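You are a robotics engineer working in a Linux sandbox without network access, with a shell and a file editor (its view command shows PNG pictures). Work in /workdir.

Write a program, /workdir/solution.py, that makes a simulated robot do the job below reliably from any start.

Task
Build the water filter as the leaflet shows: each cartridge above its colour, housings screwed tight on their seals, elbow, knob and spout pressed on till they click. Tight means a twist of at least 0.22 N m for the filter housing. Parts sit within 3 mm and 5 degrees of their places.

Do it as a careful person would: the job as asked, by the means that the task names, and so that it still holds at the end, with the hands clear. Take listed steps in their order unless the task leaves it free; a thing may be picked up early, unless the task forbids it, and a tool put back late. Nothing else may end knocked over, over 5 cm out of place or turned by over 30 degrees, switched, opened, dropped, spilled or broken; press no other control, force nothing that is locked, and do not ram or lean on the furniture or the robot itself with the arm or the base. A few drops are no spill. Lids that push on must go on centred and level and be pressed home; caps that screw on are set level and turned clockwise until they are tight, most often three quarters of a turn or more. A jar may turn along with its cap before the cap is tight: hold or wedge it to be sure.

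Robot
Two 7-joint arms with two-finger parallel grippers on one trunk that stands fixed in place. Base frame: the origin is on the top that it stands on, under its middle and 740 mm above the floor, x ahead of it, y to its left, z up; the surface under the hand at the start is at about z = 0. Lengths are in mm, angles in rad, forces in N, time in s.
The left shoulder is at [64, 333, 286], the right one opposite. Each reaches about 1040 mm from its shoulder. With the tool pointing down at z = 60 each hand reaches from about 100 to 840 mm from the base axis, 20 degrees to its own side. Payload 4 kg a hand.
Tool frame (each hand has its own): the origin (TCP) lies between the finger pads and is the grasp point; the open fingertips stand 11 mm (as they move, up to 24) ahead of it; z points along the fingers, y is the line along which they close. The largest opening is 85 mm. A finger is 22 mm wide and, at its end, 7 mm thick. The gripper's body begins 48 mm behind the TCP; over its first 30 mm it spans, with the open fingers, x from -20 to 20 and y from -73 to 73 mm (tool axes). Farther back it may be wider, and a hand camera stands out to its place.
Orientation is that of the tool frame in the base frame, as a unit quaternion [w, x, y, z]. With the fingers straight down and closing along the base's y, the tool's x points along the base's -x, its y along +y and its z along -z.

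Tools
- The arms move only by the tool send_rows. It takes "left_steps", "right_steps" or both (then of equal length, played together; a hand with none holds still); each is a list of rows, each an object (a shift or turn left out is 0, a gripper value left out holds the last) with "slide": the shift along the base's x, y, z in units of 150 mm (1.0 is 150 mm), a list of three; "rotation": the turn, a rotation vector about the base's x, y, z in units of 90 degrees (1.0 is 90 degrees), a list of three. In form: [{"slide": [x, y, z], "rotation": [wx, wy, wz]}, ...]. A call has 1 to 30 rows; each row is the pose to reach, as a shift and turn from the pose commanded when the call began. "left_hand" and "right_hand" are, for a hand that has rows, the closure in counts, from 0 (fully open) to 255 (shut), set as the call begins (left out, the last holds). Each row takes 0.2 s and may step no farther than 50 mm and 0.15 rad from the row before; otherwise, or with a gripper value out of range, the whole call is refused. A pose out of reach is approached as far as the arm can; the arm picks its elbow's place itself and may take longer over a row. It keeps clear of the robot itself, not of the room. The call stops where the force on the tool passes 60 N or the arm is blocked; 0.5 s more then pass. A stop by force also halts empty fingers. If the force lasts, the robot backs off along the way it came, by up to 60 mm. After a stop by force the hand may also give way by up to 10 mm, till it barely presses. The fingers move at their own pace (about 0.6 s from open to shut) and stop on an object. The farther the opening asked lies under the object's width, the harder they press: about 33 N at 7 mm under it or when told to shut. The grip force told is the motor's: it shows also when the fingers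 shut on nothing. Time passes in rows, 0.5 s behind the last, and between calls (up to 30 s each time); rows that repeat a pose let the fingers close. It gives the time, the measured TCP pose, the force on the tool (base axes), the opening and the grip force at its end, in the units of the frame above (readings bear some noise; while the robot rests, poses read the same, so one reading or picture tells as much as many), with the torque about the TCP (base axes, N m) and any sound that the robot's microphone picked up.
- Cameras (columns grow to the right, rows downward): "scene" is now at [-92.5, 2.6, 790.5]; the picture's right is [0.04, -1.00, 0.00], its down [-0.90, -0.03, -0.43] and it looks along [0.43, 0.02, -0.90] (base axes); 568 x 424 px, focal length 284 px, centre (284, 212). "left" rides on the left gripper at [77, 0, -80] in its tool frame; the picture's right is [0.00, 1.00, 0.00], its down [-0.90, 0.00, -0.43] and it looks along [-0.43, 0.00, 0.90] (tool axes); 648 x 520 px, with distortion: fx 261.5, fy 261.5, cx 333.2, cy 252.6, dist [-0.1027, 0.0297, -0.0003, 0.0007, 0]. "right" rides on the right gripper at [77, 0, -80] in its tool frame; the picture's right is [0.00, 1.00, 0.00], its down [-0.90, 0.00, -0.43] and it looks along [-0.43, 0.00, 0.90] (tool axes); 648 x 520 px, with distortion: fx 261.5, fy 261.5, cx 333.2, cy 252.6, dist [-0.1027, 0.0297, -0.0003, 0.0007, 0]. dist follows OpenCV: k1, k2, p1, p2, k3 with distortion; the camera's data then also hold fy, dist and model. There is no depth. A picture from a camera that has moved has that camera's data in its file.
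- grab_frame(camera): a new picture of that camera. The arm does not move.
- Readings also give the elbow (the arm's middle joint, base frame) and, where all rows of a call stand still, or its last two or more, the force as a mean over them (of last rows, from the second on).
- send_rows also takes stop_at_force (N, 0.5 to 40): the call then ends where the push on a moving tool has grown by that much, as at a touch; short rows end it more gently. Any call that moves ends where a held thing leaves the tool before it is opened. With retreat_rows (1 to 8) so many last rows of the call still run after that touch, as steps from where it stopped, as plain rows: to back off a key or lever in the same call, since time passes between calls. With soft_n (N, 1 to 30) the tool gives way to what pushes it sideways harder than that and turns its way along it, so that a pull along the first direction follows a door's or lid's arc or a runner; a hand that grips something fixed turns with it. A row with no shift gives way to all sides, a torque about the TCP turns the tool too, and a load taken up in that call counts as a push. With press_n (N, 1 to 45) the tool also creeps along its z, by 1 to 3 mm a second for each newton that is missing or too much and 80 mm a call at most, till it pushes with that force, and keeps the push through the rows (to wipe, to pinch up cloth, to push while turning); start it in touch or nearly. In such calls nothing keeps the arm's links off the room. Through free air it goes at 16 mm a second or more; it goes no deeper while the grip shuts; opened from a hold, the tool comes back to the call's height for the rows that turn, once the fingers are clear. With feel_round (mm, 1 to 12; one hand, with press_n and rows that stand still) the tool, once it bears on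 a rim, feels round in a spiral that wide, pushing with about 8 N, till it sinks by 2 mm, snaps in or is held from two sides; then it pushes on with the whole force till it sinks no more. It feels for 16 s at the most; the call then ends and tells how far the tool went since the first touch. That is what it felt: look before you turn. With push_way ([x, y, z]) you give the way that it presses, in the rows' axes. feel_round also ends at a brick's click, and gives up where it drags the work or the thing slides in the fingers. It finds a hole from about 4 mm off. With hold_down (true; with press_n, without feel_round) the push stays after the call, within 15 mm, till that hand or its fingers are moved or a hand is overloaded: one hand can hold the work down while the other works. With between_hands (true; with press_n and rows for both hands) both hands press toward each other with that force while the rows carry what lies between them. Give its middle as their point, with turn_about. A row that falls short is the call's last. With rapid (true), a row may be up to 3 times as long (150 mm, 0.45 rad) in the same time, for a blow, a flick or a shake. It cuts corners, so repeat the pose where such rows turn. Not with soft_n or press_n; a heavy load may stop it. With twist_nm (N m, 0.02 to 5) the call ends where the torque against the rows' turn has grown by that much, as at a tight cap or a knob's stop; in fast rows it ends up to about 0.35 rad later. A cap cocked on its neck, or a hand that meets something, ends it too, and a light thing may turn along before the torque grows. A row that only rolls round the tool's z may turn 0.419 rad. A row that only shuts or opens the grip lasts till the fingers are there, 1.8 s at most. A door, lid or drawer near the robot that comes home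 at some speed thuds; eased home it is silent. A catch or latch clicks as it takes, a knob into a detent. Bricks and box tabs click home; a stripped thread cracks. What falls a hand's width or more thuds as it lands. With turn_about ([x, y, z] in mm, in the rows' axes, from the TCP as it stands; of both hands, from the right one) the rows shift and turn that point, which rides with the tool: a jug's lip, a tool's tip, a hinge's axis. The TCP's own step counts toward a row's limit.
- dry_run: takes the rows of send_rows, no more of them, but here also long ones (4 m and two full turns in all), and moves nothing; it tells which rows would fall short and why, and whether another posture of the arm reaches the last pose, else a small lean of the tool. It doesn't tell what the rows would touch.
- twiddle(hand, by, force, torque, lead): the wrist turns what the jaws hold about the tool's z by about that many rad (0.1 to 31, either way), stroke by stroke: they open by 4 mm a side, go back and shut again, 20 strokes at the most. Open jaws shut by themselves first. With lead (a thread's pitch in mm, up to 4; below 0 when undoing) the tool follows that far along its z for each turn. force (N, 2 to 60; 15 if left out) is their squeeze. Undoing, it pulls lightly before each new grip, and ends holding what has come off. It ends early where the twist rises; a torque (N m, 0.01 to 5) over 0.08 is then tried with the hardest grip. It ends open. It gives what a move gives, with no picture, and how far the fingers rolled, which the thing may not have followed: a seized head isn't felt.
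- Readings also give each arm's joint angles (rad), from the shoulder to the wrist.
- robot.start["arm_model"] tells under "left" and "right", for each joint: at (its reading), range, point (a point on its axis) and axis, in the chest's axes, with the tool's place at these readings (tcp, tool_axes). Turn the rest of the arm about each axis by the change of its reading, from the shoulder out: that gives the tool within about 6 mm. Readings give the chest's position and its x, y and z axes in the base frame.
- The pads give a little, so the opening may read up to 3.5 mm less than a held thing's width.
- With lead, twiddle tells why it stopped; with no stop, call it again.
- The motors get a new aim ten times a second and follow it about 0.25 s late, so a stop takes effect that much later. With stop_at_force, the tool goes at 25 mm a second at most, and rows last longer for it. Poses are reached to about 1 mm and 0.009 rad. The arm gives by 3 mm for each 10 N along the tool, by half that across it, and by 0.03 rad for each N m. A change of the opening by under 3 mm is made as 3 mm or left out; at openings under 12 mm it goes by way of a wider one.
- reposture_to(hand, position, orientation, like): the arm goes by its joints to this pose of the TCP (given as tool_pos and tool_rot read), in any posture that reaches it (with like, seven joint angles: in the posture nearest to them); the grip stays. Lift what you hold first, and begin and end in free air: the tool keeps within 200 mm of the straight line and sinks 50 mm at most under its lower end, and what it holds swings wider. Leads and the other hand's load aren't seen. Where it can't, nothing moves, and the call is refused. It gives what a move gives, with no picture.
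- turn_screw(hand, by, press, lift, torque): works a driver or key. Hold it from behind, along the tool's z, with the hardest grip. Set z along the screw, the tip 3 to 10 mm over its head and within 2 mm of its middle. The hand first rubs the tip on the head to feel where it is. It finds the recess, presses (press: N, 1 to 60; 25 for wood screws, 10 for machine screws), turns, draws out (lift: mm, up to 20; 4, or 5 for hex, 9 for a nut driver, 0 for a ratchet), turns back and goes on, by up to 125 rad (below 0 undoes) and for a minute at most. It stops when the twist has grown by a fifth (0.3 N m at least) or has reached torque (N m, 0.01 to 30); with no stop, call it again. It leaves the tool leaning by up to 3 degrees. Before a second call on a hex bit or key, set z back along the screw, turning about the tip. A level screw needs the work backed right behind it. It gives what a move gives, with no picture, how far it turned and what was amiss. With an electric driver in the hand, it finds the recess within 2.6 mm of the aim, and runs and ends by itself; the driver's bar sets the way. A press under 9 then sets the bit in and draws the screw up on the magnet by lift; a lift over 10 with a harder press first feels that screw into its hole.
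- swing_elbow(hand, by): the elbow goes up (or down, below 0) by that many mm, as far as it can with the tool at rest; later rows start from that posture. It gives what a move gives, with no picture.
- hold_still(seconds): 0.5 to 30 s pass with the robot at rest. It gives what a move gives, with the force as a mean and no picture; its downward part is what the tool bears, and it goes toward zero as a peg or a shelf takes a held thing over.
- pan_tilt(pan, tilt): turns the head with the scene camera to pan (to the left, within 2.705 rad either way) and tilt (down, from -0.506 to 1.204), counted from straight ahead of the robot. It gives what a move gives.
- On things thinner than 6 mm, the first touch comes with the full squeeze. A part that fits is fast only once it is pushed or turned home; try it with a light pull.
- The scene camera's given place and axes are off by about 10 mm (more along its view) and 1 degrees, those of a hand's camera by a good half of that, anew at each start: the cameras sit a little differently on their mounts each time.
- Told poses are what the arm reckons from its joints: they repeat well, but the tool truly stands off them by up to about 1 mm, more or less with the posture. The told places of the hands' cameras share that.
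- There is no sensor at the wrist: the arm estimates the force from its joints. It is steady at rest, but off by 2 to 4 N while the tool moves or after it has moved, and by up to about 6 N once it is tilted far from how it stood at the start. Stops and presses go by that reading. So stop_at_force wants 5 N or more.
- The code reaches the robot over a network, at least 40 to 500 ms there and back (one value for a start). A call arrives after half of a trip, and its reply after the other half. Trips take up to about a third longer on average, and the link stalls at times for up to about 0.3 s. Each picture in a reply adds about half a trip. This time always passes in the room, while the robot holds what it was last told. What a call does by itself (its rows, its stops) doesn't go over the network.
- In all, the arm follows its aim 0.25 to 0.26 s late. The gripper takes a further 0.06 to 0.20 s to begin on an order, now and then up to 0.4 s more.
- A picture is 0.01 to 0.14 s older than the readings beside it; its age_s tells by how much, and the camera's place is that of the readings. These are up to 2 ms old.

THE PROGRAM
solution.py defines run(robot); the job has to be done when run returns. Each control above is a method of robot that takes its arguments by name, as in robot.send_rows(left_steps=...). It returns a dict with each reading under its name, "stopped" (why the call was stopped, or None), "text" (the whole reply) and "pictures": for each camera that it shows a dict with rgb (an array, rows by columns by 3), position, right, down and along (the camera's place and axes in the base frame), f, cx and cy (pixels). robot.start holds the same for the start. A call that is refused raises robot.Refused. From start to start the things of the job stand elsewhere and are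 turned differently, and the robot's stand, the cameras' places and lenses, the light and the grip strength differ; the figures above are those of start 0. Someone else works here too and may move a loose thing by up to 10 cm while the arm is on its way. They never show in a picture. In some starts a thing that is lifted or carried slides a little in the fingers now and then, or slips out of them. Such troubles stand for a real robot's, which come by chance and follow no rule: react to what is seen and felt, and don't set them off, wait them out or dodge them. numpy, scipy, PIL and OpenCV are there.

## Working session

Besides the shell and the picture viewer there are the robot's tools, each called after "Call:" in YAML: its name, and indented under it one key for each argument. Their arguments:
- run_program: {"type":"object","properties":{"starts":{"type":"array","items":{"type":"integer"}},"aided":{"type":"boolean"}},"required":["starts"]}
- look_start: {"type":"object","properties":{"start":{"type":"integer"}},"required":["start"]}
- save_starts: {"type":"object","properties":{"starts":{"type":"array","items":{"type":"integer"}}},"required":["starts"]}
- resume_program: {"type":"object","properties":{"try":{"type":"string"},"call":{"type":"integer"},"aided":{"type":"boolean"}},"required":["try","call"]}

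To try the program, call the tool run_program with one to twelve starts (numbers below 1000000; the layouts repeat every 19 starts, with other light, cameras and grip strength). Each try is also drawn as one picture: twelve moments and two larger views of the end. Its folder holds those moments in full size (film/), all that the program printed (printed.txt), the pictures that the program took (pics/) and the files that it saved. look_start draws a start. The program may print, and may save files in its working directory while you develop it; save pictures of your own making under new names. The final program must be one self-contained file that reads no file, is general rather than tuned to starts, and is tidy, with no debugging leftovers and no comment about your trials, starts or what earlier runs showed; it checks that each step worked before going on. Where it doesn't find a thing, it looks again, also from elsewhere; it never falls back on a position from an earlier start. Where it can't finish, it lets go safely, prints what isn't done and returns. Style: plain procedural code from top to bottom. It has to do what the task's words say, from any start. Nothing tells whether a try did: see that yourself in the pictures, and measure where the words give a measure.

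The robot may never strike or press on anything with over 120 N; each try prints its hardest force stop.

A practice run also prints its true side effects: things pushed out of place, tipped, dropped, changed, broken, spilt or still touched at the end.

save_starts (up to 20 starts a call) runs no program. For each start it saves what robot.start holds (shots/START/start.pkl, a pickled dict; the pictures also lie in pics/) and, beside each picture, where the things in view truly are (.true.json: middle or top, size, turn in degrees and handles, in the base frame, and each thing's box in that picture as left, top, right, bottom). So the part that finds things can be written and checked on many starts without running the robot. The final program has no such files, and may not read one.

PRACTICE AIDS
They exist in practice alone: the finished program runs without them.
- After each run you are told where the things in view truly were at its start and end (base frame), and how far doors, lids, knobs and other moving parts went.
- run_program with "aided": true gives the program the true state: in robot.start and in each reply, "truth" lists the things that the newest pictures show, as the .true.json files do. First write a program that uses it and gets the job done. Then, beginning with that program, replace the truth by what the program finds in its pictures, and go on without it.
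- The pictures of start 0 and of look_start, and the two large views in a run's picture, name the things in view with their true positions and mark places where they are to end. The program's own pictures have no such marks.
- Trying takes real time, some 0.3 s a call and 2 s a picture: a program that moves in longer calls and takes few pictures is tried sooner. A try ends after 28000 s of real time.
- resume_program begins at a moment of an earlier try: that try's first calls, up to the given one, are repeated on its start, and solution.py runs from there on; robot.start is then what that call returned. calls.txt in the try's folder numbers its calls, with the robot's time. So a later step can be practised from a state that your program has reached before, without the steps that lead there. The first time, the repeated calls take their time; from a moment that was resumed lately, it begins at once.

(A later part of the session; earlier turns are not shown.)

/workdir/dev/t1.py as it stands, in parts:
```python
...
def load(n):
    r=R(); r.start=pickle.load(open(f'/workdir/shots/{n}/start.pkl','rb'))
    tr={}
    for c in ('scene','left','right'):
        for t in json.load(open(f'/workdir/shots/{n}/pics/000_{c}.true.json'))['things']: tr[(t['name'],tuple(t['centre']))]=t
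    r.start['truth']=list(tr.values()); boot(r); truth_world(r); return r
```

```bash
cd /workdir; cat dev/src/36_survey.py; cat dev/t3.py
```

```text
# ---------------------------------------------------------------- looking round

LEAN = 25.0  # how far the leaflets lean back
EVERYWHERE = (-100, -800), (900, 900)


def fence_in(wall, ahead):
    """Until the table has been seen from near: keeps the arms off the walls, high over the table, and short of
    the leaflets, which stand behind a base that is this far ahead."""
    S.wall = wall
    S.furniture = [block((ahead + 380, -900, 0), (1200, 900, 1200)), block((-100, -900, 0), (900, 900, 140)),
                   block((0, -900, 0), (400, 900, 330), shift(ahead + 80) @ turn("y", LEAN))]


def mat_edge(views):
    """How far the mat reaches to the left, where the wall stands."""
    sums, weights = lay_over(views, (100, 0), (600, 1000), 4, [0])
    mat = ndimage.binary_opening(sums[0, ..., 0] < 0.3 * weights[0], np.ones((9, 9)))
    return 4.0 * np.flatnonzero(mat.any(0)).max(initial=100)


def solid_cells(sums, weights, known, levels, cell):
    """For each level and cell, whether all views agree that something is there which is not a known thing."""
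    solid = (sums[..., 0] >= 0.6 * weights) & (weights - sums[..., 0] < 1)
    k, i, j = np.nonzero(solid)
    gap, points = np.full(len(k), FAR), np.c_[EVERYWHERE[0] + cell * np.c_[i, j], levels[k]]
    for thing in known:
        gap_to_pieces(SHAPES[thing.kind], thing.pose, points, np.zeros(len(k)), gap)
    solid[k, i, j] = gap > np.where(k == 0, 14, 0)
    return solid


def clutter_heights(solid, seen, levels):
    """For each cell of the table, how high something stands on it. Tall things get a margin."""
    footprints = ndimage.binary_opening(solid[0], np.ones((2, 2)))
    heights = (levels[0] + 18 * (np.cumprod(solid, 0).sum(0) - 0.5)) * footprints
    tall = (heights > 70) & (heights < levels[-1])
    return np.maximum(heights, ndimage.maximum_filter(np.minimum(1.5 * heights * tall, 200) * seen, 5))


def chrome_heights(views, known, on_mat, levels, cell):
    """The same for low things of chrome, which mirror the mat and show only their tops."""
    heights = 0
    for z, sums, weight in zip(levels, *lay_over(views, *EVERYWHERE, cell, levels, known)):
        top = ndimage.binary_opening((sums[..., 0] > 0.75 * weight) & (weight > 1), np.ones((2, 2)))
        heights = np.maximum(heights, (z + 9) * ndimage.binary_dilation(top & on_mat))
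    return heights


def with_leaflets(heights, solid, levels, cell):
    """These heights, with a slope wherever a leaflet leans behind the base."""
    slope = np.tan(np.radians(LEAN))
    sheets = ndimage.maximum_filter1d(solid, 2, axis=1, origin=-1)
    sheets[:, :int((S.base_place[0] - EVERYWHERE[0][0]) / cell)] = False
    sheets = np.all([ndimage.shift(sheet, (-round(z * slope / cell), 0), order=0, cval=1)
                     for sheet, z in zip(sheets, levels)], 0)
    behind = np.maximum.accumulate(ndimage.binary_opening(sheets, np.ones((1, 8))), 0)
    behind = ndimage.minimum_filter1d(ndimage.maximum_filter1d(behind, 15, axis=1), 13, axis=1)
    heights = np.where(ndimage.maximum_filter(behind, (7, 5)), np.minimum(heights, 8), heights)
    return np.where(behind, (np.cumsum(behind, 0) - 0.5) * cell / slope, heights)


def map_clutter(views, cell=6.0):
    """Maps the room taken by everything but the known things, as distances from it."""
    levels, edge = np.arange(3, 200, 18.0), mat_edge(views)
    known = [thing for thing in S.things if thing.pose is not None]
    sums, weights = lay_over(views, *EVERYWHERE, cell, levels)
    on_mat = np.arange(weights.shape[2]) < int((edge - EVERYWHERE[0][1]) / cell) - 2
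    solid = solid_cells(sums, weights, known, levels, cell) & on_mat
    heights = np.maximum(clutter_heights(solid, weights[0] > 0.5, levels),
                         chrome_heights(views, known, on_mat, levels[1:3], cell))
    heights = with_leaflets(heights, solid & (weights > 0), levels, cell)
    field = ndimage.distance_transform_edt((np.arange(75) + 0.5) * cell > heights[..., None], cell) - cell / 2
    S.clutter = SimpleNamespace(origin=np.r_[EVERYWHERE[0], cell / 2], cell=cell, field=field.astype(np.float32))
    S.dev_heights = heights  #dev
    S.wall, S.furniture = edge + 18, S.furniture[:1]


def camera_over(point, distance, lean, angle):
    """The tool pose that puts the hand's camera at that distance from a point, back along the fingers' line."""
    return shift(*point) @ turn("z", angle) @ turn("y", 180 - lean) @ shift(-MOUNT[0, 3], 0, -MOUNT[2, 3] - distance)


def look_from(hands, poses, costs):
    """A list with the view from the best of the tool poses, by the first hand that gets there; else an empty one."""
    for hand in hands:
        try:
            if not S.held[hand] and go_to_one_of(hand, poses, costs):
                return [look(hand)]
        except Setback as why:
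            print("Could not get a view:", why)
    return []


def look_down(hands, x, y, height, facing=None):
    """A list with a view of a place from above, if possible with the hand facing that way."""
    ways = list(product((0, 20), range(0, 360, 30)))
    leans, angles = np.array(ways).T
    costs = 0.1 * leans
    if facing is not None:
        costs += 2 - 2 * np.cos(np.radians(angles - facing)) + 2 * np.abs(np.sin(np.radians(angles)))
    return look_from(hands, [camera_over((x, y, 0), height, *way) for way in ways], costs)


def look_aslant(hands, frame, distance, sides, leans):
    """A list with a view of a frame's origin from its -x side. Earlier sides and leans are preferred."""
    ways = list(product(enumerate(sides), enumerate(leans), range(0, 360, 90)))
    poses = [frame @ turn("z", side) @ turn("y", -lean) @ camera_over((0, 0, 0), distance, 0, angle)
             for (_, side), (_, lean), angle in ways]
    return look_from(hands, poses, [0.8 * i + 2 * j + angle % 180 / 45 for (i, _), (j, _), angle in ways])


def hands_for(y):
    """The hands in the order in which they are asked to look at something."""
    return HANDS if y > 0.5 * S.base_place[1] else HANDS[::-1]


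def scan_table(offset=0):
    """Views of all the places where parts may lie."""
    x, y = S.base_place
    views = []
    for hands, lanes in ((HANDS[::-1], [-330, -110]), (HANDS, [110, 300])):
        for ahead, facing in ((130 - offset, 0), ((200 + x) / 2 - offset, 180), (x + 70, 0)):
            for lane in lanes:
                views += look_down(hands, ahead, y + lane - offset, 390, facing)
            lanes.reverse()
    return views


def table_limits():
    """Two corners of the part of the table on which things are sought."""
    return (-80, S.base_place[1] - 520), (S.base_place[0] + 300, S.wall)


def poses_on_table(views, thing, least):
    """Rough poses, the best first, at which the views show the base or the board."""
    return [pose for score, pose in guesses(paint_slices(views, *table_limits()), thing) if score > least]


def find_base_from_head():
    """Raises the arms out of the way, and finds roughly where the base stands."""
    reach = max(forward("left", joints_of("left"))[1][0, :, 1].max() + 60, tool_pose("left")[1, 3] + 85)
    fence_in(max(reach, 455), 280)
    for hand in HANDS:
        park(hand)
    views = []
    for pans in ((0.55, -0.1), (0.9, 0.25, -0.5)):
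        for pan in pans:
            call("pan_tilt", pan=pan, tilt=1.15)
            views.append(look("scene"))
        found = guesses(paint_slices(views, (0, -400), (700, 800)), S.base)
        note(f"head {found[0][0]:.2f} {found[1][0]:.2f} {mat_edge(views)}", S.base, found[0][1], 0)  #dev
        if found and found[0][0] > 0.55:
            S.base_place = found[0][1][:2, 3]
            fence_in(mat_edge(views), S.base_place[0])
            return
    raise Setback("the filter base is not in view")


def survey():
    """Learns how the hand cameras sit, where all things are and what else stands about."""
    views = []
    for offset in (0, 55, 110):
        views += scan_table(offset)
        if S.base.pose is None or S.board.pose is None:
            for hand in {view.camera for view in views}:
                find_fingers([view for view in views if view.camera == hand])
            calibrate(views, [], (5, 3, 2))
            for thing in (S.base, S.board):
                thing.pose = next(iter(poses_on_table(views, thing, 0.6)), None)
            if S.base.pose is None or S.board.pose is None:
                continue
            for along, reaches in ((60, (5, 4, 3)), (6, (3, 2, 2))):
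                for thing in (S.base, S.board):
                    thing.pose = best_slide(best_views(views, thing.pose[:3, 3], 4), thing, thing.pose, 6, along)
                calibrate(views, [S.base, S.board], reaches)
        identify(missing(), views, *table_limits())
        if not missing():
            break
    if S.base.pose is None or S.board.pose is None:
        raise Setback("the filter base or the seal board was not found")
    for thing in S.things:
        if thing.pose is None and not search(thing):
            print(f"The {thing.name} has not been found yet")
    map_clutter(views)
    for thing in S.things:  #dev
        note("found", thing, thing.pose, 0)  #dev
    note(f"mounts {S.mounts} wall {S.wall}")  #dev


def look_round(x, y):
    """Views of a place on the table, from above and aslant from three sides."""
    views = look_down(hands_for(y), x, y, 330)
    for side in (0, 120, 240):
        views += look_aslant(hands_for(y), shift(x, y, 20) @ turn("z", side), 290, (0, 25, -25), (30, 22, 14))
    return views


def relocate(thing):
    """Finds the base or the board again after it has shifted, and tells whether that worked."""
    views = look_round(*thing.pose[:2, 3])
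    starts = [thing.pose] + poses_on_table(views, thing, 0.5)
    fits = [fit(views, thing, best_slide(views, thing, pose, 8, 40), play_of(thing, pose, 3)) for pose in starts]
    pose, share = best_of(fits)
    note("relocate", thing, pose, share)  #dev
    if share > 0.45:
        settle(thing, pose)
    return share > 0.45


def check_loose_things(views):
    """Measures anew what these views show of the loose things; a part that has gone is marked as lost."""
    for thing in S.things:
        if thing.pose is not None and thing.seat is None:
            near = best_views(views, middle_of(thing.kind, thing.pose), 3)
            if len(near) < 2 or confirm(thing, near):
                continue
            if thing.kind not in TAKES:
                relocate(thing)
            elif any(seems_gone(thing, view) for view in near):
                lose(thing)


def likely_places(thing):
    """Where a lost thing is sought: at its last place, then wherever the whole table shows something like it."""
    if thing.last_seen is not None:
        yield thing.last_seen
    views = scan_table(S.dice.uniform(0, 100))
    check_loose_things(views)
    places = []
    for pose in fallen_guesses(views, paint_images(views, thing), thing, *table_limits()):
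        spot = middle_of(thing.kind, pose)[:2]
        if all(np.linalg.norm(spot - other) > 100 for other in places):
            places.append(spot)
    yield from places


def search(thing):
    """Finds a lost thing again, and any others that are missing and lie near it. Tells whether that worked."""
    for spot in likely_places(thing):
        views = look_round(*spot)
        check_loose_things(views)
        identify(missing(), views, spot - 200, spot + 200)
        if thing.pose is not None:
            note("refound", thing, thing.pose, thing.fallen)  #dev
            return True
    return False


def lose(thing):
    thing.pose, thing.seat, thing.last_seen = None, None, middle_of(thing.kind, thing.pose)[:2]


def read_bars():
    """The colours of the bars on the base's front, for each neck."""
    across, up = np.meshgrid(np.arange(-20, 21, 2.0), (9, 10, 11))
    bar = np.c_[np.full(up.size, -44.3), across.ravel(), up.ravel()]
    points = np.array([place(S.base.pose @ shift(y=y), bar) for y in NECKS])
    for y, distance in ((0, 280), (40, 220), (-40, 220), (0, 330)):
        for view in look_aslant(HANDS, S.base.pose @ shift(-45, y, 15), distance, (0, 30, -30, 55, -55), (40, 30, 22)):
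            spots, seen = sight(view, points)
            hidden = covered(view, points.reshape(-1, 3), np.zeros(seen.size), "base", S.base.pose, S.base)
            seen &= ~hidden.reshape(seen.shape)
            light, red, blue = np.median(sample(view.colour, spots), 1).T
            warmth, orange = red - blue, int(np.argmax(red - blue))
            black, white = sorted(set(range(3)) - {orange}, key=lambda k: light[k])
            note(f"bars {light} {warmth} {seen.mean(1)}")  #dev
            distinct = warmth[orange] > warmth[white] + 0.15 and light[white] > light[black] + 0.25
            if distinct and seen.mean(1).min() > 0.7:
                return [{white: "white", black: "black", orange: "orange"}[k] for k in range(3)]
    raise Setback("the colour bars could not be read")


# viewer for runs made with dev/dbg.py
exec(open('/workdir/dev/t2.py').read())
import re,os
def note(*a): pass
def note_call(*a): pass
class Run:
    def __init__(s,name):
        s.dir=glob.glob(f'/workdir/runs/{name}')[0]; s.L=pickle.load(open(s.dir+'/log.pkl','rb')); r=R(); r.start=s.L[0]['out']
        if 'arm_model' not in r.start: r.start['arm_model']=pickle.load(open('/workdir/shots/0/start.pkl','rb'))['arm_model']
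        begin(r); S.wall=500; S.furniture=[]
        if os.path.exists(s.dir+'/notes.pkl'):
            d=pickle.load(open(s.dir+'/notes.pkl','rb')); s.notes=d['notes']; S.mounts=d['mounts']; S.wall=d['wall']; S.base_place=d['base_place']; s.heights=d['heights']
        else:
            l=[l for l in open(s.dir+'/dbg.txt') if ' mounts ' in l][0]; S.mounts=eval(l[l.index('{'):l.index('}')+1],{'array':np.array})
        s.pics=[i for i,l in enumerate(s.L) if l['name']=='grab_frame']
        for i in s.pics[:16]: s.view(i)
    def state(s,n):
        for l in s.L[:n+1]:
            if l['out']: S.read.update({k:v for k,v in l['out'].items() if k!='pictures'})
    def view(s,n):
        s.state(n); (c,p),=s.L[n]['out']['pictures'].items(); v=make_view(c,{**p,'rgb':cv2.imdecode(p['rgb'],1)}); v.truth=s.L[n]['out'].get('truth'); return v
    def world(s,nt):
        S.things=[Thing(kind=k,name=n,pose=p,paints=THINGS[i][2]) for i,(k,n,p) in enumerate(nt['world'])]; S.base,S.board=S.things[:2]; S.held=dict.fromkeys(HANDS)
        for h,(k,n,ih,w) in nt['held'].items():
            t=[t for t in S.things if t.name==n and t.pose is None][0]; t.in_hand=ih; t.width=w; S.held[h]=t
    def clutter(s):
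        cell=6.; field=ndimage.distance_transform_edt((np.arange(75)+.5)*cell>s.heights[...,None],cell)-cell/2
        S.clutter=SimpleNamespace(origin=np.r_[EVERYWHERE[0],cell/2],cell=cell,field=field.astype(np.float32))
    def show(s,pic,pat='',scale=2,pad=30,crop=True):
        nts=[nt for nt in s.notes if nt['pic']==pic and re.search(pat,nt['text']+' '+nt['name']) and nt['pose'] is not None]
        if nts: s.world(nts[-1])
        v=s.view(pic); T=[]
        for nt in nts:
            c=[t for t in S.things if t.name==nt['name']]; t=min(c,key=lambda t:-1 if t.pose is None else np.linalg.norm(t.pose[:3,3]-nt['pose'][:3,3])); T.append((t,nt['pose']))
        im=cv2.resize(v.rgb,None,fx=scale,fy=scale,interpolation=cv2.INTER_CUBIC); al=[]
        for t,p in T:
            e=edges_of(v,t,p,2)
            if e:
                al.append(e.spots)
                for u,o,w in zip(e.spots,e.offsets,e.weights): cv2.circle(im,tuple(int(round(x)) for x in (u+.5)*scale-.5),1,(255,0,0) if w>.5 and abs(o)<1.2 else (255,255,0),-1)
        if crop and al:
            al=np.vstack(al); a=np.maximum((al.min(0)-pad)*scale,0).astype(int); b=((al.max(0)+pad)*scale).astype(int); im=im[a[1]:b[1],a[0]:b[0]]
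        return im
```

```bash
cd /workdir; grep -l "yaw -172.5" runs/05[25]_start*/dbg.txt; f=$(grep -l "yaw -172.5" runs/05[25]_start*/dbg.txt); awk '$1>=935' $f | cut -c1-200 | grep -v guess | head -60; sed -n '/^def seat_click/,/^SEATING/p' dev/src_052/50_job.py; sed -n '/^def call/,/^def send/p' dev/src/20_arms.py
```

```text
runs/052_start10/dbg.txt
runs/052_start6/dbg.txt
 935 p935 2163.3 held 23 prior spout 0.44 at 316.3,69.4,137.1 tilt 0.1 yaw -178.8 | err 1.3,2.4,-0.9 true tilt 1 yaw -84.0
 935 p935 2163.3 SLID spout 0.52 at 316.6,70.8,137.5 tilt 1.6 yaw -178.9 | err 1.6,3.8,-0.5 true tilt 1 yaw -84.0
 935 p935 2163.3 confirm filter base 0.77 at 312.0,212.1,25.1 tilt 0.0 yaw 1.1 | err 1.0,-0.9,0.1 true tilt 0 yaw -89.0
 938 p938 2172.0 held 23 prior spout 0.57 at 316.7,67.5,124.1 tilt 0.2 yaw -179.0 | err 1.7,3.5,-0.9 true tilt 3 yaw -84.0
 938 p938 2172.0 confirm filter base 0.82 at 312.2,211.4,25.1 tilt 0.0 yaw 1.2 | err 1.2,-1.6,0.1 true tilt 0 yaw -89.0
 941 p938 2183.7   send_rows left {'stop_at_force': 8} p [338.9, 47.4, 89.0] F [-1.8, -1.0, -2.1] w 22.8  stopped in row 9 (left hand): the force on the tool changed by as much as was asked; the comma
 942 p938 2186.2   send_rows left {'press_n': 6} p [339.0, 47.2, 88.9] F [-2.3, -0.7, 5.0] w 22.8   
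 943 p938 2195.3   send_rows left {'press_n': 10, 'feel_round': 5} p [339.2, 53.4, 76.4] F [-1.0, -2.1, 0.8] w 22.8  stopped in row 8 (left hand): it sank and bears again, or is held from two sides; t
 944 p938 2197.8   send_rows left {'press_n': 16} p [338.9, 52.9, 75.1] F [-2.3, -2.7, 15.4] w 22.8 snap  
 989 p989 2275.3 confirm filter base 0.86 at 310.1,213.5,25.1 tilt 0.0 yaw 1.4 | err -0.9,0.5,0.1 true tilt 0 yaw -89.0
 989 p989 2275.3 turn spout 0.90 at 315.2,66.1,100.8 tilt 0.0 yaw -172.5 | err -0.8,0.1,-0.2 true tilt 0 yaw -83.0
1001 p989 2304.2   send_rows left {'left_hand': 255} p [340.7, 49.2, 76.0] F [1.0, -0.9, -1.7] w 22.8   
1052 p1052 2393.1 confirm filter base 0.81 at 310.3,213.3,25.1 tilt 0.0 yaw 1.4 | err -0.7,0.3,0.1 true tilt 0 yaw -89.0
1052 p1052 2393.1 turn spout 0.88 at 315.8,66.1,101.0 tilt 0.1 yaw -172.8 | err -0.2,0.1,-0.0 true tilt 0 yaw -83.0
1064 p1052 2421.1   send_rows left {'left_hand': 255} p [340.9, 49.4, 77.0] F [1.1, -0.6, -1.8] w 22.8   
1115 p1115 2508.7 confirm filter base 0.84 at 310.1,213.2,25.1 tilt 0.0 yaw 1.3 | err -0.9,0.2,0.1 true tilt 0 yaw -89.0
1115 p1115 2508.7 turn spout 0.86 at 315.2,66.1,100.9 tilt 0.1 yaw -172.7 | err -0.8,0.1,-0.1 true tilt 0 yaw -83.0
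1127 p1115 2534.7   send_rows left {'left_hand': 255} p [340.3, 49.2, 76.3] F [2.0, -2.1, -3.2] w 22.8   
1128 p1115 2536.5   send_rows left {} p [337.1, 49.5, 76.2] F [3.5, -1.1, -0.5] w 22.8 pop  
1129 p1115 2538.8   send_rows left {'press_n': 16} p [337.2, 49.3, 75.9] F [2.0, 0.3, 17.3] w 22.8 snap  
1132 p1132 2542.4 confirm filter base 0.79 at 311.5,211.9,25.1 tilt 0.0 yaw 1.1 | err 0.5,-1.1,0.1 true tilt 0 yaw -89.0
1132 p1132 2542.4 seated spout 0.00 at 315.8,67.0,101.0 tilt 0.0 yaw -178.9 | err -0.2,-1.0,0.0 true tilt 0 yaw -90.0
 935 p933 1895.1   send_rows right {'right_hand': 255} p [247.1, 217.3, 55.1] F [-1.1, 0.2, 3.2] w 35.3   
 936 p936 1895.1 confirm elbow 0.71 at 247.7,217.7,31.8 tilt 0.2 yaw -43.4 | err 1.7,-0.3,0.8 true tilt 3 yaw 49.0
 936 p936 1895.1 looks elbow 0.00 at 247.0,216.9,33.1 tilt 0.2 yaw -43.4 | err 1.0,-1.1,2.1 true tilt 3 yaw 49.0
 938 p938 1897.9 held 23 prior elbow 0.78 at 248.0,218.1,82.3 tilt 0.3 yaw -43.4 | err 2.0,0.1,1.3 true tilt 3 yaw 49.0
 946 p946 1913.6 held 23 prior elbow 0.68 at 354.1,253.0,92.4 tilt 0.1 yaw 179.9 | err 0.1,-2.0,0.4 true tilt 2 yaw -88.0
 946 p946 1913.6 confirm filter base 0.92 at 362.7,109.1,25.0 tilt 0.0 yaw -0.4 | err -0.3,-0.9,0.0 true tilt 0 yaw -90.0
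 949 p949 1918.2 held 23 prior elbow 0.69 at 355.0,252.4,80.3 tilt 0.1 yaw 179.5 | err -0.0,-2.6,0.3 true tilt 2 yaw -88.0
 949 p949 1918.2 confirm filter base 0.91 at 362.3,108.8,25.0 tilt 0.0 yaw -0.5 | err -0.7,-1.2,0.0 true tilt 0 yaw -90.0
 952 p949 1925.6   send_rows right {'stop_at_force': 8} p [354.6, 252.9, 93.1] F [0.1, -0.1, 2.1] w 35.3  stopped in row 9 (right hand): the force on the tool changed by as much as was asked; the comm
 953 p949 1927.9   send_rows right {'press_n': 6} p [354.7, 252.9, 93.1] F [-0.7, -2.1, 6.8] w 35.3   
 954 p949 1931.9   send_rows right {'press_n': 10, 'feel_round': 5} p [354.3, 251.2, 82.3] F [0.0, -1.9, 2.2] w 35.3  stopped in row 8 (right hand): it sank and bears again, or is held from two sides;
 955 p949 1934.3   send_rows right {'press_n': 16} p [355.1, 251.3, 80.7] F [-1.8, -6.4, 15.8] w 35.0 snap  
 994 p994 1997.5 confirm filter base 0.83 at 362.4,110.3,25.0 tilt 0.0 yaw -0.2 | err -0.6,0.3,0.0 true tilt 0 yaw -90.0
 994 p994 1997.5 turn elbow 0.87 at 354.0,253.0,57.5 tilt 0.0 yaw -178.3 | err -1.0,-0.0,0.5 true tilt 0 yaw -88.0
 995 p995 1997.5 confirm filter base 0.00 at 362.4,110.3,25.0 tilt 0.0 yaw -0.2 | err -0.6,0.3,0.0 true tilt 0 yaw -90.0
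1020 p1020 2041.5 relocate filter base 0.83 at 362.6,110.3,25.0 tilt 0.0 yaw -0.2 | err -0.4,0.3,0.0 true tilt 0 yaw -90.0
1020 p1020 2041.5 seated elbow 0.00 at 354.3,253.4,57.0 tilt 0.0 yaw 179.8 | err -0.7,0.4,-0.0 true tilt 0 yaw -88.0
1020 p1020 2041.5 move spout left (0, 45, 180, 270) open 47.0 last False cost 14.4
1032 p1032 2088.2 confirm spout 0.86 at 466.0,-116.0,9.2 tilt 93.5 yaw -61.4 | err 0.0,0.0,0.2 true tilt 94 yaw -140.0
1034 p1034 2090.8 confirm spout 0.72 at 466.5,-115.6,9.6 tilt 94.2 yaw -61.3 | err 0.5,0.4,0.6 true tilt 94 yaw -140.0
1036 p1034 2095.9   send_rows left {'left_hand': 255} p [478.6, -83.7, 26.5] F [1.6, -2.5, -1.1] w 22.8   
1037 p1037 2095.9 confirm spout 0.85 at 466.1,-115.8,9.6 tilt 94.3 yaw -61.5 | err 0.1,0.2,0.6 true tilt 95 yaw -147.0
1037 p1037 2095.9 looks spout 0.00 at 466.1,-115.8,9.8 tilt 94.5 yaw -61.5 | err 0.1,0.2,0.8 true tilt 95 yaw -147.0
1039 p1039 2099.2 held 1 prior spout 0.79 at 466.4,-116.1,59.3 tilt 94.3 yaw -61.4 | err 0.4,-0.1,0.3 true tilt 95 yaw -147.0
1052 p1052 2120.0 held 23 prior spout 0.66 at 357.4,-120.7,43.8 tilt 94.0 yaw 135.1 | err -0.6,0.3,0.8 true tilt 94 yaw 80.0
1055 p1055 2126.8 held 1 prior spout 0.58 at 357.4,-120.2,16.3 tilt 93.9 yaw 135.1 | err -0.6,-0.2,0.3 true tilt 94 yaw 79.0
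1055 p1055 2126.8 SLID spout 0.84 at 357.3,-120.1,16.2 tilt 94.3 yaw 135.4 | err -0.7,-0.1,0.2 true tilt 94 yaw 79.0
1061 p1061 2133.9 confirm spout 0.87 at 357.9,-121.3,9.4 tilt 94.5 yaw 135.0 | err -0.1,-0.3,0.4 true tilt 94 yaw 56.0
1061 p1061 2133.9 move spout right (0, 45, 180, 270) open 47.0 last True cost 5.6
1075 p1075 2157.2 confirm spout 0.78 at 357.7,-121.5,9.9 tilt 94.9 yaw 134.9 | err -0.3,-0.5,0.9 true tilt 94 yaw 56.0
1077 p1077 2159.8 confirm spout 0.88 at 357.6,-121.3,10.1 tilt 95.5 yaw 135.2 | err -0.4,-0.3,1.1 true tilt 94 yaw 56.0
1079 p1077 2163.8   send_rows right {'right_hand': 255} p [355.0, -155.9, 26.9] F [1.1, 0.7, 3.0] w 22.8   
1080 p1080 2163.8 confirm spout 0.81 at 358.7,-120.7,10.0 tilt 93.8 yaw 134.8 | err 0.7,0.3,1.0 true tilt 94 yaw 60.0
1080 p1080 2163.8 looks spout 0.00 at 358.7,-120.7,10.0 tilt 93.8 yaw 134.8 | err 0.7,0.3,1.0 true tilt 94 yaw 60.0
1082 p1082 2167.0 held 23 prior spout 0.77 at 358.7,-120.4,60.6 tilt 93.8 yaw 134.8 | err 0.7,-0.4,1.6 true tilt 94 yaw 60.0
1098 p1098 2198.4 held 23 prior spout 0.46 at 363.1,-34.7,137.5 tilt 0.2 yaw 179.5 | err 0.1,-1.7,1.5 true tilt 1 yaw -94.0
1098 p1098 2198.4 SLID spout 0.66 at 362.8,-35.3,137.3 tilt 0.9 yaw 177.7 | err -0.2,-2.3,1.3 true tilt 1 yaw -94.0
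1098 p1098 2198.4 confirm filter base 0.69 at 362.3,110.7,25.0 tilt 0.0 yaw -0.1 | err -0.7,0.7,0.0 true tilt 0 yaw -90.0
def seat_click(hand, part, target):
    """Presses a part on till it clicks. If it then points the wrong way, turns it about its stem and presses it home again."""
    lower(hand, target, True)
    joints = joints_of(hand)
    press_home(hand, part, target)
    part.seat = inverse(S.base.pose) @ part.pose
    for _ in range(0 if part.kind in ROUND else 3):
        angle = turn_of(part)
        if abs(angle) < 3:
            break
        tool = part.pose @ turn("z", angle) @ inverse(part.in_hand)
        set_width(hand, part.width + 10)
        travel(hand, converge(hand, joints[None], back(tool, 50), 6)[0][0], back(tool, 50))
        glide(hand, tool, 6, stop_at_force=25)
        set_width(hand, 0)
        glide(hand, part.pose @ turn("z", -1.5 * np.sign(angle)) @ inverse(part.in_hand), 1)
        S.held[hand] = part
        press_home(hand, part, shift(z=1) @ part.pose)


SEATING = {"seal": seat_seal, "cartridge": seat_cartridge, "housing": seat_housing,
def call(name, **arguments):
    """Uses a control and takes note of its readings, of clicks, and of a part that has left the fingers."""
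    try:
        reply = getattr(S.robot, name)(**arguments)
    except S.robot.Refused as why:
        raise Refusal(f"{name} was refused: {why}") from why
    S.read.update({key: value for key, value in reply.items() if key != "pictures"})
    note_call(name, arguments, reply)  #dev
    heard = str(reply.get("heard"))
    if "snap" in heard or "pop" in heard:  # a part has gone home, or has come out again
        S.clicked = heard.rfind("snap") > heard.rfind("pop")
    for hand, thing in S.held.items():
        if thing and width_of(hand) < thing.width - 4:
            S.held[hand], thing.last_seen = None, tool_pose(hand)[:2, 3]
            raise Setback(f"the {thing.name} slipped out of the fingers")
    return reply


def send(hand, rows, width=None, **options):
```

```bash
cd /workdir; for k in "yaw 173.8 | err 0.3,0.2" "yaw -175.3 | err -0.5,-0.0"; do f=$(grep -l "$k" runs/05[25]_start*/dbg.txt); n=$(grep "$k" $f | awk '{print $1}'); echo $f $n; awk -v n=$n '$1>=n-62' $f | cut -c1-190 | grep -v guess | head -40; done; grep -c " pop" runs/0[45]*_start*/dbg.txt | grep -v ":0"
```

```text
runs/052_start38/dbg.txt 1130
1068 p1068 2151.5 confirm spout 0.48 at 366.2,-250.7,8.7 tilt 93.6 yaw -138.1 | err -0.8,1.3,-0.3 true tilt 94 yaw 147.0
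1070 p1068 2156.2   send_rows right {'right_hand': 255} p [400.3, -256.0, 26.2] F [1.7, 2.5, -2.3] w 22.9   
1071 p1071 2156.2 confirm spout 0.70 at 365.5,-251.0,8.7 tilt 92.3 yaw -137.6 | err 0.5,1.0,-0.3 true tilt 93 yaw 171.0
1071 p1071 2156.2 looks spout 0.00 at 365.7,-251.2,7.7 tilt 92.3 yaw -137.6 | err 0.7,0.8,-1.3 true tilt 93 yaw 171.0
1073 p1073 2159.2 held 23 prior spout 0.63 at 365.1,-250.7,58.9 tilt 92.2 yaw -137.6 | err 0.1,0.3,-0.1 true tilt 93 yaw 171.0
1089 p1089 2185.0 held 1 prior spout 0.81 at 366.2,-133.5,136.6 tilt 0.0 yaw 179.8 | err 0.2,-0.5,0.6 true tilt 0 yaw -96.0
1089 p1089 2185.0 confirm filter base 0.82 at 364.1,11.6,25.0 tilt 0.0 yaw -0.0 | err 0.1,0.6,0.0 true tilt 0 yaw -90.0
1092 p1092 2188.8 held 23 prior spout 0.75 at 365.2,-134.3,124.2 tilt 0.0 yaw -179.7 | err 0.2,-0.3,0.2 true tilt 0 yaw -96.0
1092 p1092 2188.8 confirm filter base 0.80 at 363.6,11.9,25.0 tilt 0.0 yaw 0.1 | err -0.4,0.9,0.0 true tilt 0 yaw -90.0
1096 p1092 2200.4   send_rows right {'press_n': 16} p [388.0, -148.3, 74.7] F [-1.0, -1.9, 15.2] w 22.9   
1097 p1092 2202.8   send_rows right {'press_n': 22} p [387.8, -148.1, 73.7] F [-1.1, -1.1, 21.1] w 22.9 snap  
1130 p1130 2253.2 confirm filter base 0.76 at 364.3,11.0,25.0 tilt 0.0 yaw -0.1 | err 0.3,-0.0,0.0 true tilt 0 yaw -90.0
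1130 p1130 2253.2 turn spout 0.81 at 365.3,-131.8,100.9 tilt 0.2 yaw 173.8 | err 0.3,0.2,-0.1 true tilt 0 yaw -96.0
1143 p1130 2279.6   send_rows right {'right_hand': 255} p [386.1, -149.0, 74.1] F [-1.3, -1.5, 2.7] w 22.9   
1144 p1130 2281.0   send_rows right {} p [388.5, -149.6, 74.1] F [-1.9, -1.6, 4.5] w 22.9 pop  
1145 p1130 2283.4   send_rows right {'press_n': 16} p [388.5, -149.7, 74.0] F [-4.5, -2.8, 15.6] w 22.9 snap  
1176 p1176 2331.3 confirm filter base 0.71 at 364.2,11.0,25.0 tilt 0.0 yaw -0.1 | err 0.2,-0.0,0.0 true tilt 0 yaw -90.0
1176 p1176 2331.3 turn spout 0.82 at 365.0,-134.6,101.3 tilt 0.0 yaw -178.8 | err 0.0,0.4,0.3 true tilt 0 yaw -88.0
1177 p1177 2331.3 confirm filter base 0.64 at 362.6,11.3,25.0 tilt 0.0 yaw 1.2 | err -1.4,0.3,0.0 true tilt 0 yaw -90.0
1177 p1177 2331.3 seated spout 0.00 at 367.2,-133.6,101.0 tilt 0.0 yaw -178.8 | err 2.2,1.4,0.0 true tilt 0 yaw -88.0
runs/055_start110/dbg.txt 1002
 942 p942 1657.5 confirm spout 0.57 at 226.4,-201.2,8.7 tilt 94.2 yaw -176.9 | err -1.6,-1.2,-0.3 true tilt 95 yaw 101.0
 944 p944 1659.6 confirm spout 0.53 at 225.2,-201.3,8.7 tilt 93.8 yaw -176.5 | err -2.8,-1.3,-0.3 true tilt 95 yaw 101.0
 946 p944 1662.9   send_rows right {'right_hand': 255} p [247.8, -226.5, 26.1] F [2.4, 1.8, 1.5] w 22.7   
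 947 p947 1662.9 confirm spout 0.82 at 223.6,-202.4,8.4 tilt 93.0 yaw -175.7 | err -0.4,-0.4,-1.6 true tilt 95 yaw 77.0
 947 p947 1662.9 looks spout 0.00 at 223.7,-202.6,7.6 tilt 93.1 yaw -175.7 | err -0.3,-0.6,-2.4 true tilt 95 yaw 77.0
 949 p949 1665.6 held 1 prior spout 0.77 at 223.8,-202.2,58.6 tilt 93.0 yaw -175.7 | err -1.2,-0.2,-1.4 true tilt 95 yaw 77.0
 961 p961 1683.1 held 1 prior spout 0.45 at 364.5,-85.4,137.0 tilt 0.1 yaw 179.9 | err -0.5,1.6,0.0 true tilt 2 yaw -87.0
 961 p961 1683.1 SLID spout 0.82 at 365.1,-86.0,137.1 tilt 0.1 yaw 179.8 | err 0.1,1.0,0.1 true tilt 2 yaw -87.0
 961 p961 1683.1 confirm filter base 0.88 at 364.2,59.8,25.1 tilt 0.0 yaw 0.1 | err -0.8,-0.2,0.1 true tilt 0 yaw -90.0
 964 p964 1685.9 held 1 prior spout 0.76 at 366.0,-85.0,124.1 tilt 0.5 yaw 179.8 | err 0.0,1.0,0.1 true tilt 2 yaw -87.0
 964 p964 1685.9 confirm filter base 0.90 at 363.9,59.6,25.1 tilt 0.0 yaw 0.3 | err -1.1,-0.4,0.1 true tilt 0 yaw -90.0
 968 p964 1694.2   send_rows right {'press_n': 16} p [388.6, -99.1, 75.4] F [-0.5, -2.7, 14.9] w 22.7   
 969 p964 1696.4   send_rows right {'press_n': 22} p [388.3, -99.1, 74.5] F [-0.5, -2.4, 22.2] w 22.7 snap  
1002 p1002 1741.4 confirm filter base 0.81 at 364.1,59.8,25.1 tilt 0.0 yaw -0.1 | err -0.9,-0.2,0.1 true tilt 0 yaw -90.0
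1002 p1002 1741.4 turn spout 0.86 at 365.5,-87.0,101.0 tilt 0.1 yaw -175.3 | err -0.5,-0.0,0.0 true tilt 0 yaw -86.0
1014 p1002 1763.4   send_rows right {'right_hand': 255} p [389.2, -99.8, 74.2] F [0.3, -1.9, 2.5] w 22.7   
1015 p1002 1764.7   send_rows right {} p [387.1, -100.5, 74.3] F [2.6, -1.1, 1.8] w 22.7 pop  
1016 p1002 1767.0   send_rows right {'press_n': 16} p [387.6, -100.2, 74.1] F [0.2, -3.7, 16.5] w 22.7 snap  
1049 p1049 1811.9 confirm filter base 0.84 at 364.0,59.7,25.1 tilt 0.0 yaw -0.1 | err -0.0,-0.3,0.1 true tilt 0 yaw -90.0
1049 p1049 1811.9 turn spout 0.86 at 365.3,-84.5,101.0 tilt 0.1 yaw 178.5 | err -0.7,-0.5,0.0 true tilt 0 yaw -92.0
1050 p1050 1811.9 confirm filter base 0.79 at 362.6,60.3,25.1 tilt 0.0 yaw 0.4 | err -1.4,0.3,0.1 true tilt 0 yaw -90.0
1050 p1050 1811.9 seated spout 0.00 at 365.0,-84.7,101.1 tilt 0.0 yaw -179.6 | err -1.0,-0.7,0.1 true tilt 0 yaw -92.0
runs/046_start14/dbg.txt:1
runs/049_start16/dbg.txt:1
runs/050_start62/dbg.txt:1
runs/050_start74/dbg.txt:1
runs/052_start10/dbg.txt:1
runs/052_start38/dbg.txt:1
runs/052_start8/dbg.txt:1
runs/054_start12/dbg.txt:1
runs/055_start108/dbg.txt:1
runs/055_start110/dbg.txt:1
```

```bash
cd /workdir; cat > /tmp/q.py <<'E'
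import pickle,numpy as np
from scipy.spatial.transform import Rotation as R
def show(name,idx):
    L=pickle.load(open(f'/workdir/runs/{name}/log.pkl','rb'))
    for i in idx:
        c=L[i]; o=c['out']; h='left' if 'left_steps' in c['args'] or c['args'].get('hand')=='left' else 'right'
        q=o[h+'_tool_rot']; M=R.from_quat([*q[1:],q[0]]).as_matrix()
        print(name,i,c['name'],len(c['args'].get(h+'_steps',[])),o[h+'_tool_pos'],'yawY %.1f'%np.degrees(np.arctan2(M[1,1],M[0,1])),'F',o[h+'_contact_force'],'T',o[h+'_torque'],o[h+'_grip_width'],o.get('heard'))
show('052_start10',[1000,1001,1002,1003,1063,1064,1065,1066,1126,1127,1128,1129,1130])
show('052_start38',range(1142,1147)); show('055_start110',range(1013,1018))
E
python /tmp/q.py; for r in 046_start14 049_start16 050_start62 050_start74 052_start8 054_start12 055_start108; do echo $r; grep -B4 -A3 " pop" runs/$r/dbg.txt | cut -c1-170; done
```

```text
052_start10 1000 send_rows 9 [339.1, 49.1, 75.8] yawY 6.2 F [-1.6, -0.8, -0.9] T [-0.05, -0.07, -0.21] 32.5 None
052_start10 1001 send_rows 1 [340.7, 49.2, 76.0] yawY 6.1 F [1.0, -0.9, -1.7] T [0.09, -0.22, -0.39] 22.8 None
052_start10 1002 send_rows 5 [338.2, 50.6, 75.9] yawY -1.4 F [4.6, 0.3, 0.6] T [0.11, -0.2, -0.17] 22.8 None
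052_start10 1003 send_rows 1 [338.3, 50.6, 75.8] yawY -1.4 F [-1.5, -1.1, -1.2] T [0.07, -0.05, -0.21] 32.5 None
052_start10 1063 send_rows 9 [339.1, 50.0, 76.5] yawY 6.1 F [-2.0, 0.4, -2.0] T [-0.07, -0.2, -0.22] 32.5 None
052_start10 1064 send_rows 1 [340.9, 49.4, 77.0] yawY 6.1 F [1.1, -0.6, -1.8] T [-0.01, -0.23, -0.26] 22.8 None
052_start10 1065 send_rows 5 [338.2, 50.8, 76.7] yawY -1.4 F [4.4, 0.7, 3.0] T [-0.01, -0.24, -0.05] 22.8 None
052_start10 1066 send_rows 1 [338.1, 50.8, 76.7] yawY -1.4 F [-1.1, -0.8, -0.8] T [-0.09, -0.08, -0.14] 32.5 None
052_start10 1126 send_rows 9 [338.6, 49.3, 75.8] yawY 5.7 F [-0.6, -1.0, -3.4] T [0.3, 0.0, -0.29] 32.5 None
052_start10 1127 send_rows 1 [340.3, 49.2, 76.3] yawY 5.7 F [2.0, -2.1, -3.2] T [0.35, -0.05, -0.41] 22.8 None
052_start10 1128 send_rows 5 [337.1, 49.5, 76.2] yawY -1.6 F [3.5, -1.1, -0.5] T [0.15, -0.29, -0.41] 22.8 pop
052_start10 1129 send_rows 8 [337.2, 49.3, 75.9] yawY -1.5 F [2.0, 0.3, 17.3] T [0.43, -0.15, -0.42] 22.8 snap
052_start10 1130 send_rows 1 [337.1, 49.2, 75.8] yawY -1.6 F [-1.5, -0.3, -1.6] T [0.08, -0.03, -0.37] 32.5 None
052_start38 1142 send_rows 9 [387.2, -148.9, 74.1] yawY 173.9 F [1.0, -1.6, 2.3] T [-0.09, 0.18, 0.16] 32.4 None
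052_start38 1143 send_rows 1 [386.1, -149.0, 74.1] yawY 174.0 F [-1.3, -1.5, 2.7] T [-0.1, 0.27, 0.2] 22.9 None
052_start38 1144 send_rows 3 [388.5, -149.6, 74.1] yawY -178.9 F [-1.9, -1.6, 4.5] T [-0.15, 0.16, 0.33] 22.9 pop
052_start38 1145 send_rows 8 [388.5, -149.7, 74.0] yawY -178.8 F [-4.5, -2.8, 15.6] T [-0.11, 0.15, 0.32] 22.9 snap
052_start38 1146 send_rows 1 [388.7, -149.9, 74.1] yawY -178.8 F [1.3, -0.1, 1.6] T [-0.13, 0.14, 0.23] 32.4 None
055_start110 1013 send_rows 9 [389.0, -99.6, 73.9] yawY -175.6 F [-0.3, -1.9, 2.3] T [0.07, -0.3, 0.04] 32.4 None
055_start110 1014 send_rows 1 [389.2, -99.8, 74.2] yawY -175.6 F [0.3, -1.9, 2.5] T [0.1, -0.29, 0.01] 22.7 None
055_start110 1015 send_rows 3 [387.1, -100.5, 74.3] yawY 177.6 F [2.6, -1.1, 1.8] T [0.16, -0.04, 0.07] 22.7 pop
055_start110 1016 send_rows 8 [387.6, -100.2, 74.1] yawY 177.8 F [0.2, -3.7, 16.5] T [0.2, -0.05, 0.06] 22.7 snap
055_start110 1017 send_rows 1 [387.5, -100.2, 74.0] yawY 177.8 F [1.0, -1.3, 1.6] T [0.15, -0.04, 0.05] 32.4 None
046_start14
 707 p707 1223.2 confirm knob 0.95 at 338.2,116.0,51.4 tilt 0.9 yaw -47.7 | err 0.2,-1.0,1.4 true tilt 0 yaw -159.0
 709 p707 1226.2   send_rows right {'right_hand': 255} p [337.4, 115.9, 71.2] F [2.6, -1.8, 2.3] w 26.8   
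 710 p710 1226.2 confirm knob 1.00 at 337.9,116.3,51.5 tilt 0.5 yaw -47.5 | err -0.1,-0.7,1.5 true tilt 0 yaw -159.0
 710 p710 1226.2 looks knob 1.00 at 337.8,116.2,51.2 tilt 0.1 yaw -47.5 | err -0.2,-0.8,1.2 true tilt 0 yaw -159.0
 711 p710 1228.5   send_rows right {} p [337.5, 116.4, 121.2] F [0.7, -1.6, 0.9] w 26.8 pop  
 712 p712 1228.5 held 1 prior knob 0.63 at 338.1,116.8,101.5 tilt 0.7 yaw -47.5 | err 0.1,-0.2,2.5 true tilt 6 yaw -160.0
 712 p712 1228.5 SLID knob 1.00 at 337.6,116.4,100.7 tilt 3.2 yaw -47.5 | err -0.4,-0.6,1.7 true tilt 6 yaw -160.0
 714 p714 1230.5 held 0 prior knob 1.00 at 338.6,115.7,85.2 tilt 0.3 yaw -60.7 | err -0.4,-1.3,1.2 true tilt 2 yaw -173.0
049_start16
   2 p000 1874.7   send_rows left {'left_hand': 255} p [388.9, 198.3, 69.6] F [2.5, 0.5, 0.9] w 22.4   
   3 p003 1874.7 gripped spout 0.00 at 367.0,213.7,101.0 tilt 0.0 yaw -179.9 | err 0.0,-4.3,0.0 true tilt 0 yaw -98.0
   4 p003 1875.6 [0.0, 0.27, 0.05] [2.4, 1.5, -0.8]
   5 p005 1875.6 turned 2 spout 0.00 at 367.0,213.7,101.0 tilt 0.0 yaw -179.9 | err 0.0,-4.3,0.0 true tilt 0 yaw -98.0
   6 p005 1876.5   send_rows left {} p [389.9, 197.6, 69.8] F [0.8, -0.7, -0.4] w 22.4 pop  
   6 p005 1876.5 [-0.06, -0.17, -0.01] [0.8, -0.7, -0.4]
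   7 p007 1876.5 turned 4 spout 0.00 at 367.0,213.7,101.0 tilt 0.0 yaw -179.9 | err 1.0,-3.3,0.0 true tilt 1 yaw -96.0
   8 p007 1877.4 [0.04, -0.06, 0.04] [0.2, 0.8, 1.3]
050_start62
 897 p892 1656.7   send_rows right {'press_n': 16} p [388.9, -100.3, 73.3] F [-4.1, 1.6, 16.4] w 22.8 snap  
 930 p930 1702.2 confirm filter base 0.83 at 365.2,59.8,25.0 tilt 0.0 yaw -0.1 | err 0.2,-0.2,0.0 true tilt 0 yaw -90.0
 930 p930 1702.2 turn spout 0.92 at 366.4,-87.7,101.1 tilt 0.1 yaw -173.4 | err 0.4,0.3,0.1 true tilt 0 yaw -83.0
 942 p930 1726.7   send_rows right {'right_hand': 255} p [390.6, -100.8, 72.9] F [-3.0, 0.4, 1.3] w 22.8   
 943 p930 1727.9   send_rows right {} p [388.8, -101.1, 73.1] F [-1.8, 2.8, -0.4] w 22.8 pop  
 944 p930 1730.2   send_rows right {'press_n': 16} p [388.4, -100.9, 72.8] F [-5.1, -1.1, 17.1] w 22.8 snap  
 977 p977 1775.1 confirm filter base 0.84 at 365.2,59.9,25.0 tilt 0.0 yaw -0.1 | err 0.2,-0.1,0.0 true tilt 0 yaw -90.0
 977 p977 1775.1 turn spout 0.86 at 366.3,-84.6,101.2 tilt 0.1 yaw 178.7 | err 0.3,0.4,0.2 true tilt 0 yaw -91.0
050_start74
 740 p736 1469.5   send_rows right {'press_n': 16} p [392.9, 95.0, 66.9] F [2.3, 2.9, 15.2] w 22.8 snap  
 771 p771 1512.5 confirm filter base 0.72 at 364.8,259.4,25.0 tilt 0.0 yaw -0.0 | err -0.2,-0.6,0.0 true tilt 0 yaw -90.0
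 771 p771 1512.5 turn spout 0.90 at 366.4,111.8,101.2 tilt 0.0 yaw -172.5 | err -0.6,-0.2,0.2 true tilt 0 yaw -82.0
 787 p771 1541.8   send_rows right {'right_hand': 255} p [395.6, 95.0, 68.4] F [3.5, 2.3, -2.0] w 22.4   
 788 p771 1543.4   send_rows right {} p [392.1, 94.1, 69.6] F [3.8, 2.8, -1.1] w 22.4 pop  
 789 p771 1545.7   send_rows right {'press_n': 16} p [392.7, 94.1, 67.8] F [5.2, 3.7, 15.9] w 22.4 snap  
 819 p819 1587.5 confirm filter base 0.73 at 364.7,259.6,25.0 tilt 0.0 yaw 0.0 | err -0.3,-0.4,0.0 true tilt 0 yaw -90.0
 819 p819 1587.5 turn spout 0.86 at 366.1,115.2,101.3 tilt 0.1 yaw 179.2 | err -0.9,0.2,0.3 true tilt 0 yaw -91.0
052_start8
 937 p931 1870.9   send_rows right {'press_n': 16} p [389.5, -100.0, 74.2] F [-1.5, -1.0, 15.7] w 22.8 snap  
 970 p970 1919.4 confirm filter base 0.78 at 365.2,59.5,25.0 tilt 0.0 yaw 0.1 | err 0.2,-0.5,0.0 true tilt 0 yaw -90.0
 970 p970 1919.4 turn spout 0.82 at 366.8,-86.2,100.7 tilt 0.1 yaw -176.9 | err -0.2,0.8,-0.3 true tilt 0 yaw -87.0
 983 p970 1945.0   send_rows right {'right_hand': 255} p [390.3, -101.3, 74.4] F [-2.7, 0.8, 2.3] w 22.8   
 984 p970 1946.2   send_rows right {} p [388.7, -101.9, 75.4] F [-1.8, -0.3, 2.4] w 22.8 pop  
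 985 p970 1948.6   send_rows right {'press_n': 16} p [388.9, -101.6, 74.0] F [-2.8, -1.9, 14.5] w 22.8 snap  
1018 p1018 1997.0 confirm filter base 0.77 at 365.4,59.7,25.0 tilt 0.0 yaw 0.1 | err 0.4,-0.3,0.0 true tilt 0 yaw -90.0
1018 p1018 1997.0 turn spout 0.80 at 366.7,-84.7,100.8 tilt 0.1 yaw 179.5 | err -0.3,0.3,-0.2 true tilt 0 yaw -91.0
054_start12
 210 p203 2013.9   send_rows left {'press_n': 22} p [387.0, 101.6, 73.0] F [-2.9, -2.6, 21.7] w 22.8 snap  
 240 p240 2059.6 confirm filter base 0.84 at 363.9,260.2,25.0 tilt 0.0 yaw -0.1 | err -0.1,0.2,0.0 true tilt 0 yaw -90.0
 240 p240 2059.6 turn spout 0.90 at 364.9,112.9,100.9 tilt 0.1 yaw -175.5 | err -0.1,-0.1,-0.1 true tilt 0 yaw -85.0
 251 p240 2086.4   send_rows left {'left_hand': 255} p [388.3, 99.5, 72.7] F [-3.5, -2.1, 2.3] w 22.8   
 252 p240 2087.5   send_rows left {} p [387.0, 100.0, 72.7] F [-3.4, -1.9, 2.1] w 22.8 pop  
 253 p240 2089.8   send_rows left {'press_n': 16} p [387.0, 99.9, 72.6] F [-5.8, -2.1, 16.0] w 22.8 snap  
 285 p285 2140.9 confirm filter base 0.80 at 363.3,260.1,25.0 tilt 0.0 yaw -0.1 | err -0.7,0.1,0.0 true tilt 0 yaw -90.0
 285 p285 2140.9 turn spout 0.86 at 364.6,115.2,101.5 tilt 0.0 yaw 178.9 | err -0.4,0.2,0.5 true tilt 0 yaw -91.0
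055_start108
 919 p915 1706.7   send_rows right {'press_n': 16} p [306.0, 253.5, 80.6] F [-1.6, -1.5, 15.9] w 34.4 snap  
 955 p955 1762.8 confirm filter base 0.84 at 314.0,110.8,25.0 tilt 0.0 yaw 0.2 | err -1.0,-0.2,0.0 true tilt 0 yaw -90.0
 955 p955 1762.8 turn elbow 0.79 at 304.9,253.3,57.6 tilt 0.0 yaw -176.7 | err -1.1,0.3,0.6 true tilt 0 yaw -88.0
 968 p955 1788.8   send_rows right {'right_hand': 255} p [305.9, 253.9, 80.8] F [2.1, 3.4, -0.9] w 34.8   
 969 p955 1789.9   send_rows right {} p [305.5, 254.0, 80.8] F [1.9, 1.8, -1.2] w 34.8 pop  
 970 p955 1792.2   send_rows right {'press_n': 16} p [306.0, 254.7, 81.0] F [1.3, -1.7, 15.1] w 34.8 snap  
1009 p1009 1853.1 confirm filter base 0.83 at 314.0,110.7,25.0 tilt 0.0 yaw 0.2 | err -1.0,-0.3,0.0 true tilt 0 yaw -90.0
1009 p1009 1853.1 turn elbow 0.81 at 304.8,253.7,57.7 tilt 0.0 yaw 178.4 | err -1.2,-0.3,0.7 true tilt 0 yaw -92.0
```

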